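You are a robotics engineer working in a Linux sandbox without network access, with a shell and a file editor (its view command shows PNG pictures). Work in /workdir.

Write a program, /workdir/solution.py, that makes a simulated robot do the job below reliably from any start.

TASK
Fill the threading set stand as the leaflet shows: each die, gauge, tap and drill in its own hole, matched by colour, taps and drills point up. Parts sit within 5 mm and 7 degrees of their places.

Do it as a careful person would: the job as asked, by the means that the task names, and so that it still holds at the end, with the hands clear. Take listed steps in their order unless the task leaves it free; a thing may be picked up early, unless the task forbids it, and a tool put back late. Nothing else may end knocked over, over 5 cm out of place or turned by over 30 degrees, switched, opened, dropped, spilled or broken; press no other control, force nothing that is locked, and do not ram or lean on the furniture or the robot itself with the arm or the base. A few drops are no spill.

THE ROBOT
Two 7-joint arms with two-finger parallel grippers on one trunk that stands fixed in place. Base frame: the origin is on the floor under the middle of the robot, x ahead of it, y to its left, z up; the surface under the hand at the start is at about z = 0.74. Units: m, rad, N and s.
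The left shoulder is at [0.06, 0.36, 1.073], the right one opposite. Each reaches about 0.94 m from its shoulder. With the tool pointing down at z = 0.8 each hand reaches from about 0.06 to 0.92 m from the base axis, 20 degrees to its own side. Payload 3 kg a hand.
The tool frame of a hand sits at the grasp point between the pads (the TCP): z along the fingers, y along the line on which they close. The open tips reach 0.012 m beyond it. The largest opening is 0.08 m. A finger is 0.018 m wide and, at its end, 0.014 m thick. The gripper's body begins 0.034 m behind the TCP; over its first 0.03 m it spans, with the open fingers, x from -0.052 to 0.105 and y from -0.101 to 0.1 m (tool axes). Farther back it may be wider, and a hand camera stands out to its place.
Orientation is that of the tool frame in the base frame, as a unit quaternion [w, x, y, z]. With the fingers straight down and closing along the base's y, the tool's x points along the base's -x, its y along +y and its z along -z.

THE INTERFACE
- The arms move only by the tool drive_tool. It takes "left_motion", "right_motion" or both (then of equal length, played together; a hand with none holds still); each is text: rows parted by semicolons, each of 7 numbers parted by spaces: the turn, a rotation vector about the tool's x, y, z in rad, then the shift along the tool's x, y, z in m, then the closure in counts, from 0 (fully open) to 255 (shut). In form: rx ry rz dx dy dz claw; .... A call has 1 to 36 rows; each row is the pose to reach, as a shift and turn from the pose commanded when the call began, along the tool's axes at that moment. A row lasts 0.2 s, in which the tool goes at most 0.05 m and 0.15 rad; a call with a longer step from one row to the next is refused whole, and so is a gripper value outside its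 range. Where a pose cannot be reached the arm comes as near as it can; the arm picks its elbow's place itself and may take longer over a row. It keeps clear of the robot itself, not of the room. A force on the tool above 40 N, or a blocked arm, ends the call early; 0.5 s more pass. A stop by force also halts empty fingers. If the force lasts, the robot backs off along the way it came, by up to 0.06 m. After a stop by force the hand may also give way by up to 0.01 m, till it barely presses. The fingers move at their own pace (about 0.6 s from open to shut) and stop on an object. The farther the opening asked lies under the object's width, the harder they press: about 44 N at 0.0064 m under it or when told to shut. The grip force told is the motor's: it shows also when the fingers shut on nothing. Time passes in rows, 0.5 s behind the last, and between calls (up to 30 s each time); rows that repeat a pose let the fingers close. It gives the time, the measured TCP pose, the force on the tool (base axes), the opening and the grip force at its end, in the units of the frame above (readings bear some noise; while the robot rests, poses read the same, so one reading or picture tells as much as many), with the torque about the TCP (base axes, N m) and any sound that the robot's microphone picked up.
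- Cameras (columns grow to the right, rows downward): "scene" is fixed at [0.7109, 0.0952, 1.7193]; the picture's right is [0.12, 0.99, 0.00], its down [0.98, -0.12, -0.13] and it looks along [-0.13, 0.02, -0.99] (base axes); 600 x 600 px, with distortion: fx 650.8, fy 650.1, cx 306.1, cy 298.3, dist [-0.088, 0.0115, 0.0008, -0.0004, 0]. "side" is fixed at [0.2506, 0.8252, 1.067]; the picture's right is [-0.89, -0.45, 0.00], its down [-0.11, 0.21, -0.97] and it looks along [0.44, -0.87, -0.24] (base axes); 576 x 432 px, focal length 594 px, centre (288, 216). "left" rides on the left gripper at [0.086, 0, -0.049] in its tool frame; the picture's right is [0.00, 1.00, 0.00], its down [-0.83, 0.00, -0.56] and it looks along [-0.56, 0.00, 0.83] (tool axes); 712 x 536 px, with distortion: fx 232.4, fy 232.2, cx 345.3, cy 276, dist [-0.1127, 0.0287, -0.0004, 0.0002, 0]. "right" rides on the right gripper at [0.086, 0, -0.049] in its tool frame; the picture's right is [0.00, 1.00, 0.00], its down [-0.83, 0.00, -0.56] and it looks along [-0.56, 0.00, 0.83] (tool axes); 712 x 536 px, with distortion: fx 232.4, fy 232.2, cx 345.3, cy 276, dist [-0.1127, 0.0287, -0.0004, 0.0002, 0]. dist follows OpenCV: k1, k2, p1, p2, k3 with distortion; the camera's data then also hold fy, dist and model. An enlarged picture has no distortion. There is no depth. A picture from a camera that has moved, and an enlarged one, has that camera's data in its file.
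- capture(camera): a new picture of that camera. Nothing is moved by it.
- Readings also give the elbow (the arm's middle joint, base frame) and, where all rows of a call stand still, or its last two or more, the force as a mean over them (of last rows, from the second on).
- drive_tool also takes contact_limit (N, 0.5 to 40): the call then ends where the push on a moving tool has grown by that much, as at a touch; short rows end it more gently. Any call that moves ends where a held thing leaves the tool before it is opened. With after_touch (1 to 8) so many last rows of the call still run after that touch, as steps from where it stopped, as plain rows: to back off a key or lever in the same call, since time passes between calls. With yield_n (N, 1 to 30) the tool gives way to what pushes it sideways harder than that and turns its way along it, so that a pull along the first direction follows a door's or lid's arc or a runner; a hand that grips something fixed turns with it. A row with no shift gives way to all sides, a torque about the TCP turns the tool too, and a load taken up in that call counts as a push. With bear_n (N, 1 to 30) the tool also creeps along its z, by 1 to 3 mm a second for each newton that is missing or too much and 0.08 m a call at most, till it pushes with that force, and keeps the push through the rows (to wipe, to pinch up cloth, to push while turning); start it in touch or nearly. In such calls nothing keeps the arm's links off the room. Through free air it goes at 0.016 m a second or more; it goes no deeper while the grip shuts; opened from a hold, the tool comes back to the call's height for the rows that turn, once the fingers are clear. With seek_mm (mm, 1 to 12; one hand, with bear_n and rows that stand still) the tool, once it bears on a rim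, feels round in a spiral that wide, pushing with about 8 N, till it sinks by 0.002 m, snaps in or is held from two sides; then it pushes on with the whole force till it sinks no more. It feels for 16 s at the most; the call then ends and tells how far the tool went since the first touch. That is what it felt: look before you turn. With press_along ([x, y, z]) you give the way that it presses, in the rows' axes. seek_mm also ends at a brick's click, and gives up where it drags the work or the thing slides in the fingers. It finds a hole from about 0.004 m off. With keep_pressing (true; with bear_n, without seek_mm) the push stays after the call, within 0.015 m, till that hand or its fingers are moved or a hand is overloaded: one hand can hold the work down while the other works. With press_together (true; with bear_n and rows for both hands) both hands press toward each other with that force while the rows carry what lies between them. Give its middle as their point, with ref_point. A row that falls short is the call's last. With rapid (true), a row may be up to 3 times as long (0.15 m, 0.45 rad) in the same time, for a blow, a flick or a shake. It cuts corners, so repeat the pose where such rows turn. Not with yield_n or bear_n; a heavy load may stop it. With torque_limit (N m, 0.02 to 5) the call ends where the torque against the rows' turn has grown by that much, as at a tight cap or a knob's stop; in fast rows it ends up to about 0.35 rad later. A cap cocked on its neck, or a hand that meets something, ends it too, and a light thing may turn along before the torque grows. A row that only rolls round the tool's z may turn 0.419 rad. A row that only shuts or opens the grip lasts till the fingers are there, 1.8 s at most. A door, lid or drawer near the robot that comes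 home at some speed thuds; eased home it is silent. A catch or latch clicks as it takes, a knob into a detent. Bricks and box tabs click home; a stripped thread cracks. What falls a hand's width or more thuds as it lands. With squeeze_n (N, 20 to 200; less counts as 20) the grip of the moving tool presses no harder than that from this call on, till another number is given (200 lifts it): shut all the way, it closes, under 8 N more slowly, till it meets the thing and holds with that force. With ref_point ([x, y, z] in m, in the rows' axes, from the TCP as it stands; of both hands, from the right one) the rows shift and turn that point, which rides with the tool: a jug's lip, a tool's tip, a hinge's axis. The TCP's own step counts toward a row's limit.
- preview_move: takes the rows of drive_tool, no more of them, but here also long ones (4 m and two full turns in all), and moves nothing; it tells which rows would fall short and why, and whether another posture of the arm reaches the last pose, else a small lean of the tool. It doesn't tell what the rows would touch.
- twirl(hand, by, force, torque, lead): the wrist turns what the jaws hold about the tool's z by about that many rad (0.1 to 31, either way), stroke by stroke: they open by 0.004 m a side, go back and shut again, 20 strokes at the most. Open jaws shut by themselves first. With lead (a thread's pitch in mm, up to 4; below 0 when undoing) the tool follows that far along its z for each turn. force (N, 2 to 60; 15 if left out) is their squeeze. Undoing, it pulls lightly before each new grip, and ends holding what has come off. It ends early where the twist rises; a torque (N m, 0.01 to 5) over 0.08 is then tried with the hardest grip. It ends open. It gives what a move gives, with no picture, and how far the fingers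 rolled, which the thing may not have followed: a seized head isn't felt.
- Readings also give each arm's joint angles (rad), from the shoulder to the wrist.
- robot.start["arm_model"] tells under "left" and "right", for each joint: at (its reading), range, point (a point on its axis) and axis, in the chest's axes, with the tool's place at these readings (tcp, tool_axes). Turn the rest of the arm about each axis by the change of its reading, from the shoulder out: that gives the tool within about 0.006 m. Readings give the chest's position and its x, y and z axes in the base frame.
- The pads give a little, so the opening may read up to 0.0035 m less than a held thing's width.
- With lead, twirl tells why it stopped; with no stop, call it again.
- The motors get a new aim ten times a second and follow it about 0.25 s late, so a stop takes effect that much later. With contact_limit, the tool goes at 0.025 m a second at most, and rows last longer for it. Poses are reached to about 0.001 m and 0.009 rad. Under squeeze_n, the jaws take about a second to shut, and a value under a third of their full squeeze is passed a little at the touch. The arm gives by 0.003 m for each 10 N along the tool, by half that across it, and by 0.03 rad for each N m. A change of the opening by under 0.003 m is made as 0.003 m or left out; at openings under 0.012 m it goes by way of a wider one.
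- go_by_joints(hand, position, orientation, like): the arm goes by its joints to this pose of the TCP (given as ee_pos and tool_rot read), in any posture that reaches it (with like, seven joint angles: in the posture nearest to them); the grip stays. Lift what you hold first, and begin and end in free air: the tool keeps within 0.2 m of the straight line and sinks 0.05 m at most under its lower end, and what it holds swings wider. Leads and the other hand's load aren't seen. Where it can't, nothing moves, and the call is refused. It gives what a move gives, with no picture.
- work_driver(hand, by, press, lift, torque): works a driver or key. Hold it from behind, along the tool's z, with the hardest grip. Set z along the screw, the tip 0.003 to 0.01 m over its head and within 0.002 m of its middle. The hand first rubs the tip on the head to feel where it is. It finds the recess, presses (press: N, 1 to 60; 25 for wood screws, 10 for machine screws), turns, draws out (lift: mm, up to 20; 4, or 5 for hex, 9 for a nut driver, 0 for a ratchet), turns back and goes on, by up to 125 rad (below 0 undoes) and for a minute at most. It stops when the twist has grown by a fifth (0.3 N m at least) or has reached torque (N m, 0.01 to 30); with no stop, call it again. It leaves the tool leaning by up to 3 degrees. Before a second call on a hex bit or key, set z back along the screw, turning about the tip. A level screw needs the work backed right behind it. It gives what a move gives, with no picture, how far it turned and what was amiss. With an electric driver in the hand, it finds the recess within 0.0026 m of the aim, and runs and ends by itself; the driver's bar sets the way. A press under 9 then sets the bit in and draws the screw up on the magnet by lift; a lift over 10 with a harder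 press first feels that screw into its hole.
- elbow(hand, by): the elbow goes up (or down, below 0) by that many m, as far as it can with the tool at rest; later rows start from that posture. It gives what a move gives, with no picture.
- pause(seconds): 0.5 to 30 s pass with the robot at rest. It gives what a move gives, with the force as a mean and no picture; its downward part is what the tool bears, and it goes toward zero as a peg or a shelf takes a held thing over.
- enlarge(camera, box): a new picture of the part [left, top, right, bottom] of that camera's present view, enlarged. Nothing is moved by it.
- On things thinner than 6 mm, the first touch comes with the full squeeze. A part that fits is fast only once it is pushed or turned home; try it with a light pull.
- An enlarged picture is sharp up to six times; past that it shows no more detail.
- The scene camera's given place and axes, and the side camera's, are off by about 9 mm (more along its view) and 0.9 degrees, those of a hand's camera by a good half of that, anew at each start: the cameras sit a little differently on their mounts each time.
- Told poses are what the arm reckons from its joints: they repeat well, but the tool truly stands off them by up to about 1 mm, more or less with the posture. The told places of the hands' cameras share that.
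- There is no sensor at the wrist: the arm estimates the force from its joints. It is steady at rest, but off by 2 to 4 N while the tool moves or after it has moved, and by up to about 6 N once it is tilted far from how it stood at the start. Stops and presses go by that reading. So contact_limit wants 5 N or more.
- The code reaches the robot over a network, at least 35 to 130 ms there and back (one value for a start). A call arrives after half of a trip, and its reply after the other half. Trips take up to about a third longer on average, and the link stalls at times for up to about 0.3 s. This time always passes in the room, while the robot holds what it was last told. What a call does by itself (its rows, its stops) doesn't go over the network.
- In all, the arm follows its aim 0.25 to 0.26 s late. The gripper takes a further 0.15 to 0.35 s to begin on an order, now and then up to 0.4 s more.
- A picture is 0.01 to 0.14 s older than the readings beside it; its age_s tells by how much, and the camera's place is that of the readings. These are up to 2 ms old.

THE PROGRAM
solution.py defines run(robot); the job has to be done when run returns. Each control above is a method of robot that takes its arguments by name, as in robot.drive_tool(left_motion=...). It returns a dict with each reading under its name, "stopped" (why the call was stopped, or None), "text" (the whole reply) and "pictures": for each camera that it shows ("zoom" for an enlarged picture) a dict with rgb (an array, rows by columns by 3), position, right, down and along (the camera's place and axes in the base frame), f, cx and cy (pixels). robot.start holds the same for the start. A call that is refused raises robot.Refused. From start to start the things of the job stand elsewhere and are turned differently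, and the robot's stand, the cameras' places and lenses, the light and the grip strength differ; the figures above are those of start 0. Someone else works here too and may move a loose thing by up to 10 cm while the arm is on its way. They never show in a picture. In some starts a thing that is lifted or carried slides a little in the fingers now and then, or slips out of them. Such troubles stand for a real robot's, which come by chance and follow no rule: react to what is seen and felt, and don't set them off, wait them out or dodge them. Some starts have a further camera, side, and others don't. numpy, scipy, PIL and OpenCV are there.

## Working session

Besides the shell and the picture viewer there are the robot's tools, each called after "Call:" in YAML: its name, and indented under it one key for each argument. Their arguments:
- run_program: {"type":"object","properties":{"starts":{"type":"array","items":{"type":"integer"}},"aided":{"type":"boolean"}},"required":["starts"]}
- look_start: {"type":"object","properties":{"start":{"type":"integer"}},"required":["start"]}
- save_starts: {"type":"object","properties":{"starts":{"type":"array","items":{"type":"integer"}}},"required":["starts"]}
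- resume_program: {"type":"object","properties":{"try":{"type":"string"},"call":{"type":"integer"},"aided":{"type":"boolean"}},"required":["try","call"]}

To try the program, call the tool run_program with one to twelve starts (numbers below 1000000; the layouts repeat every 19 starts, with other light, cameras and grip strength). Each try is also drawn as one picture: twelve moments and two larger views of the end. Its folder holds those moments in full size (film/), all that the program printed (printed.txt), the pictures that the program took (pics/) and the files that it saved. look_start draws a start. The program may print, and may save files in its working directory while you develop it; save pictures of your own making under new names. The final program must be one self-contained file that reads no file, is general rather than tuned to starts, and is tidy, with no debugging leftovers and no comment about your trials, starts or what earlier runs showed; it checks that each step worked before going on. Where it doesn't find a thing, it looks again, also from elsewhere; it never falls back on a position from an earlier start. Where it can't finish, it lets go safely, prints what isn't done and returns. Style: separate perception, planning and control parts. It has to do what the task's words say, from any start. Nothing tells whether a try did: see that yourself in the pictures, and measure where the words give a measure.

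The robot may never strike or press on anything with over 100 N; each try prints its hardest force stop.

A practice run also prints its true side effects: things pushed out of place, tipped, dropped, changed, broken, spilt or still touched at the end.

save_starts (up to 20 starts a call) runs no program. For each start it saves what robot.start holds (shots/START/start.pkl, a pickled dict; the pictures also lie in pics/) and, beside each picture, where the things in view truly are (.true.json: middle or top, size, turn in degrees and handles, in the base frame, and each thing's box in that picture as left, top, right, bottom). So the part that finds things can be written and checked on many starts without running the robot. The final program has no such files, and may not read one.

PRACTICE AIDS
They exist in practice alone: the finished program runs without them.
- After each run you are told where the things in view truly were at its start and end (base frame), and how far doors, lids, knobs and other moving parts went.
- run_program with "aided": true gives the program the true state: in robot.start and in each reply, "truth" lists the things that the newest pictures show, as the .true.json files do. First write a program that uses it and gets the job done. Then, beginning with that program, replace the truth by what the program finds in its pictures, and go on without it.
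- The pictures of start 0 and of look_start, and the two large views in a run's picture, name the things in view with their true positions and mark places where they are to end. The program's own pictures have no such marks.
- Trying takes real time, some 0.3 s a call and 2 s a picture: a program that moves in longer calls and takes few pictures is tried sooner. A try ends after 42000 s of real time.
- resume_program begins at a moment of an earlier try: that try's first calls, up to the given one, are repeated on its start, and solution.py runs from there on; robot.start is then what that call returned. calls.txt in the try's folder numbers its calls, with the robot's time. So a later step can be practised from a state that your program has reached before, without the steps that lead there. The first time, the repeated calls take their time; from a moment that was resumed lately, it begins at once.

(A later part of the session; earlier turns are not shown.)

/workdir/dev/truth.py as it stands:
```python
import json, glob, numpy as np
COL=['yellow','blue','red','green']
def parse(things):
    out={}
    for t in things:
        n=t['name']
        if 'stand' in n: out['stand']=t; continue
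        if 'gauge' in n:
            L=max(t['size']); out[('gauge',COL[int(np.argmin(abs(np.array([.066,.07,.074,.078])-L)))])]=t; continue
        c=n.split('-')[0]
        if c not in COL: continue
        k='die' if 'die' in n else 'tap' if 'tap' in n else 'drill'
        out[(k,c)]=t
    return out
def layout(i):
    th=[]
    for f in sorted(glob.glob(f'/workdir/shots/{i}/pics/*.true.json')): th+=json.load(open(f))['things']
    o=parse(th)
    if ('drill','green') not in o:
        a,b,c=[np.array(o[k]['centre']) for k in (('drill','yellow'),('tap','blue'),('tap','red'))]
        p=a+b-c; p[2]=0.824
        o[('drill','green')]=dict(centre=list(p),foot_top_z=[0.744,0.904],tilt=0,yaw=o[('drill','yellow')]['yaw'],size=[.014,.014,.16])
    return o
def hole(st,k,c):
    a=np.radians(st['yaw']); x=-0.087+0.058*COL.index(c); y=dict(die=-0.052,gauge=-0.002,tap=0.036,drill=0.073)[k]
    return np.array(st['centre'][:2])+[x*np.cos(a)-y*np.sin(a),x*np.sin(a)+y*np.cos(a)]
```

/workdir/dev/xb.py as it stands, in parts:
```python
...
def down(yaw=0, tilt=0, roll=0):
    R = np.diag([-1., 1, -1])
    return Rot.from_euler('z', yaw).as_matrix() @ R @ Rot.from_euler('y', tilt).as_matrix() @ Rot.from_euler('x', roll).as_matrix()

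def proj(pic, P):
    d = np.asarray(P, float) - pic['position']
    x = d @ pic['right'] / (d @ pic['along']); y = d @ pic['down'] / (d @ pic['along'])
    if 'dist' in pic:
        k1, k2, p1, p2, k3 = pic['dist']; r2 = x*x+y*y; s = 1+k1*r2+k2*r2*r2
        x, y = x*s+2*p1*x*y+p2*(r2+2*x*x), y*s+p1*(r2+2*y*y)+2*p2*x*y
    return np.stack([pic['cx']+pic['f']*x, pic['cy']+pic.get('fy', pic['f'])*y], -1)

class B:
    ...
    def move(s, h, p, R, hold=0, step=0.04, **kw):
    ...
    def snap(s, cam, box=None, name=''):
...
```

View /workdir/v/a.png

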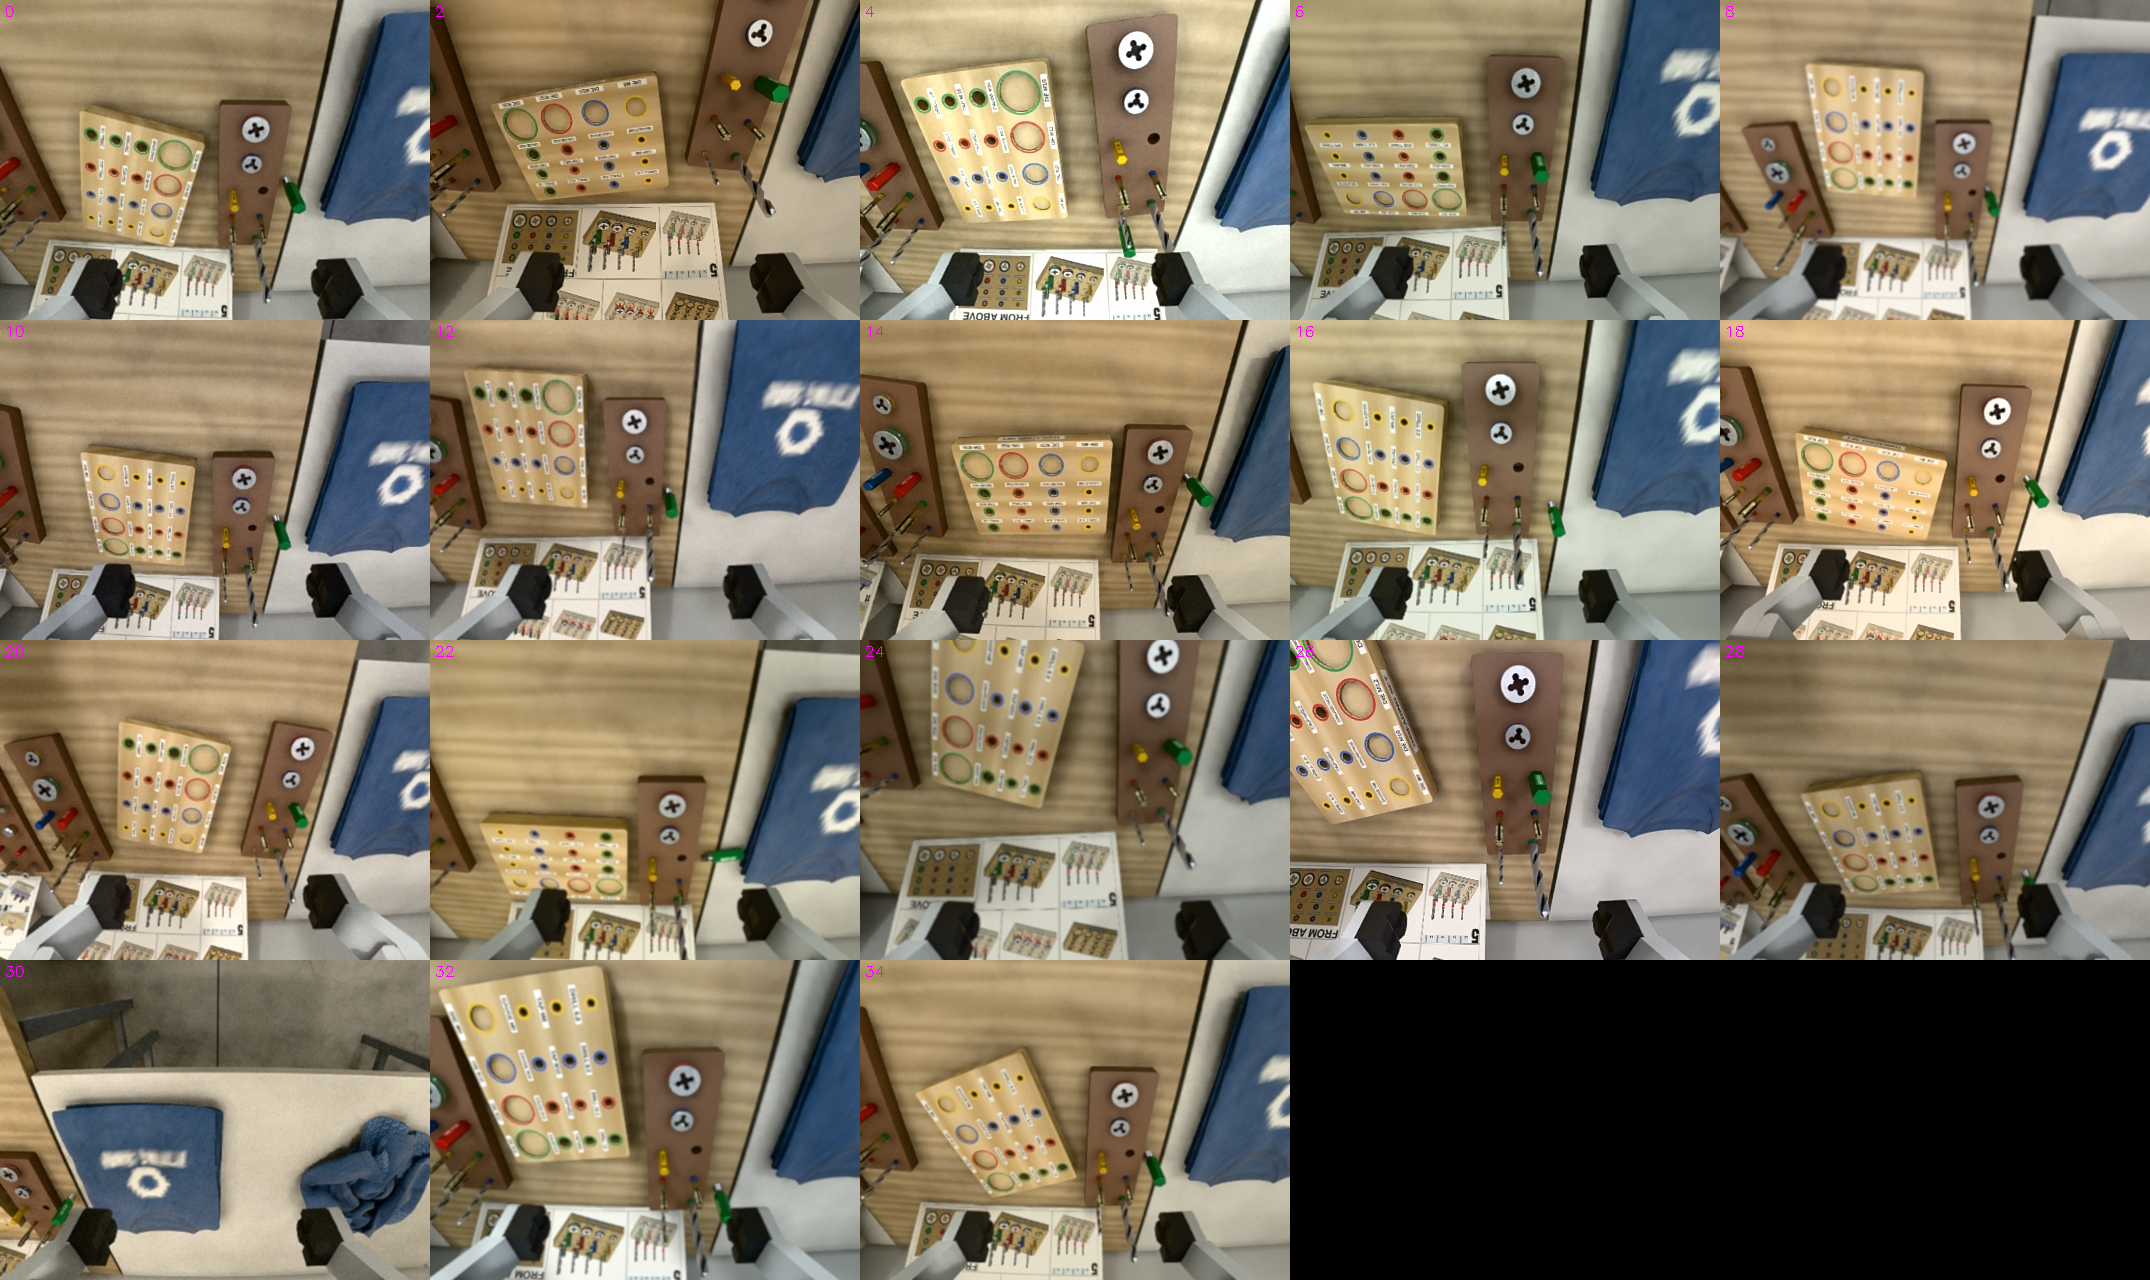

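```bash
cd /workdir; cat > solution.py <<'EOF'
import sys; sys.path.insert(0, '/workdir/dev')
from xb import *
import truth
def box_of(full, P):
    uv = proj(full, P); H, W = full['rgb'].shape[:2]
    lo = np.maximum(uv.min(0), 0); hi = np.minimum(uv.max(0), [W, H])
    return [lo[0], lo[1], hi[0], hi[1]]
def run(robot):
    b = B(robot)
    st = truth.parse(robot.start['truth'])['stand']
    C = np.array(st['centre']); C[2] = 0.776
    b.move('left', [0.35, 0.55, 1.08], down(), 1)
    b.move('right', [0.35, -0.55, 1.08], down(), 1)
    full = b.snap('scene')
    sq = np.array([[-1, -1, 0], [1, -1, 0], [1, 1, 0], [-1, 1, 0.]])
    for dy in (0, 0.22, -0.22):
        b.snap('scene', box_of(full, C+[0, dy, 0]+sq*0.15))
    for h, s in (('left', 1), ('right', -1)):
        for yaw, tilt, dx, dy, z in ((-1.2, 0, -0.05, 0.22, 1.0), (-0.3, -0.3, -0.15, 0.14, 0.98), (0, 0.5, 0.0, 0.10, 1.0), (1.0, 0, -0.1, -0.03, 1.0)):
            p = np.r_[C[:2]+[dx, s*dy], z]
            S = np.array([0.06, s*0.36]); d = np.linalg.norm(p[:2]-S); lim = 0.78-0.2*max(tilt, 0)
            if d > lim: p[:2] = S+(p[:2]-S)*lim/d
            b.move(h, p, down(s*yaw, tilt), 1)
            full = b.snap(h)
            b.snap(h, box_of(full, C+sq*0.11))
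            b.snap(h, box_of(full, C+[0, s*0.22, 0]+sq*[0.15, 0.1, 0]))
        b.move(h, [0.35, s*0.55, 1.08], down(), 1)
EOF
```

```text
(no output)
```

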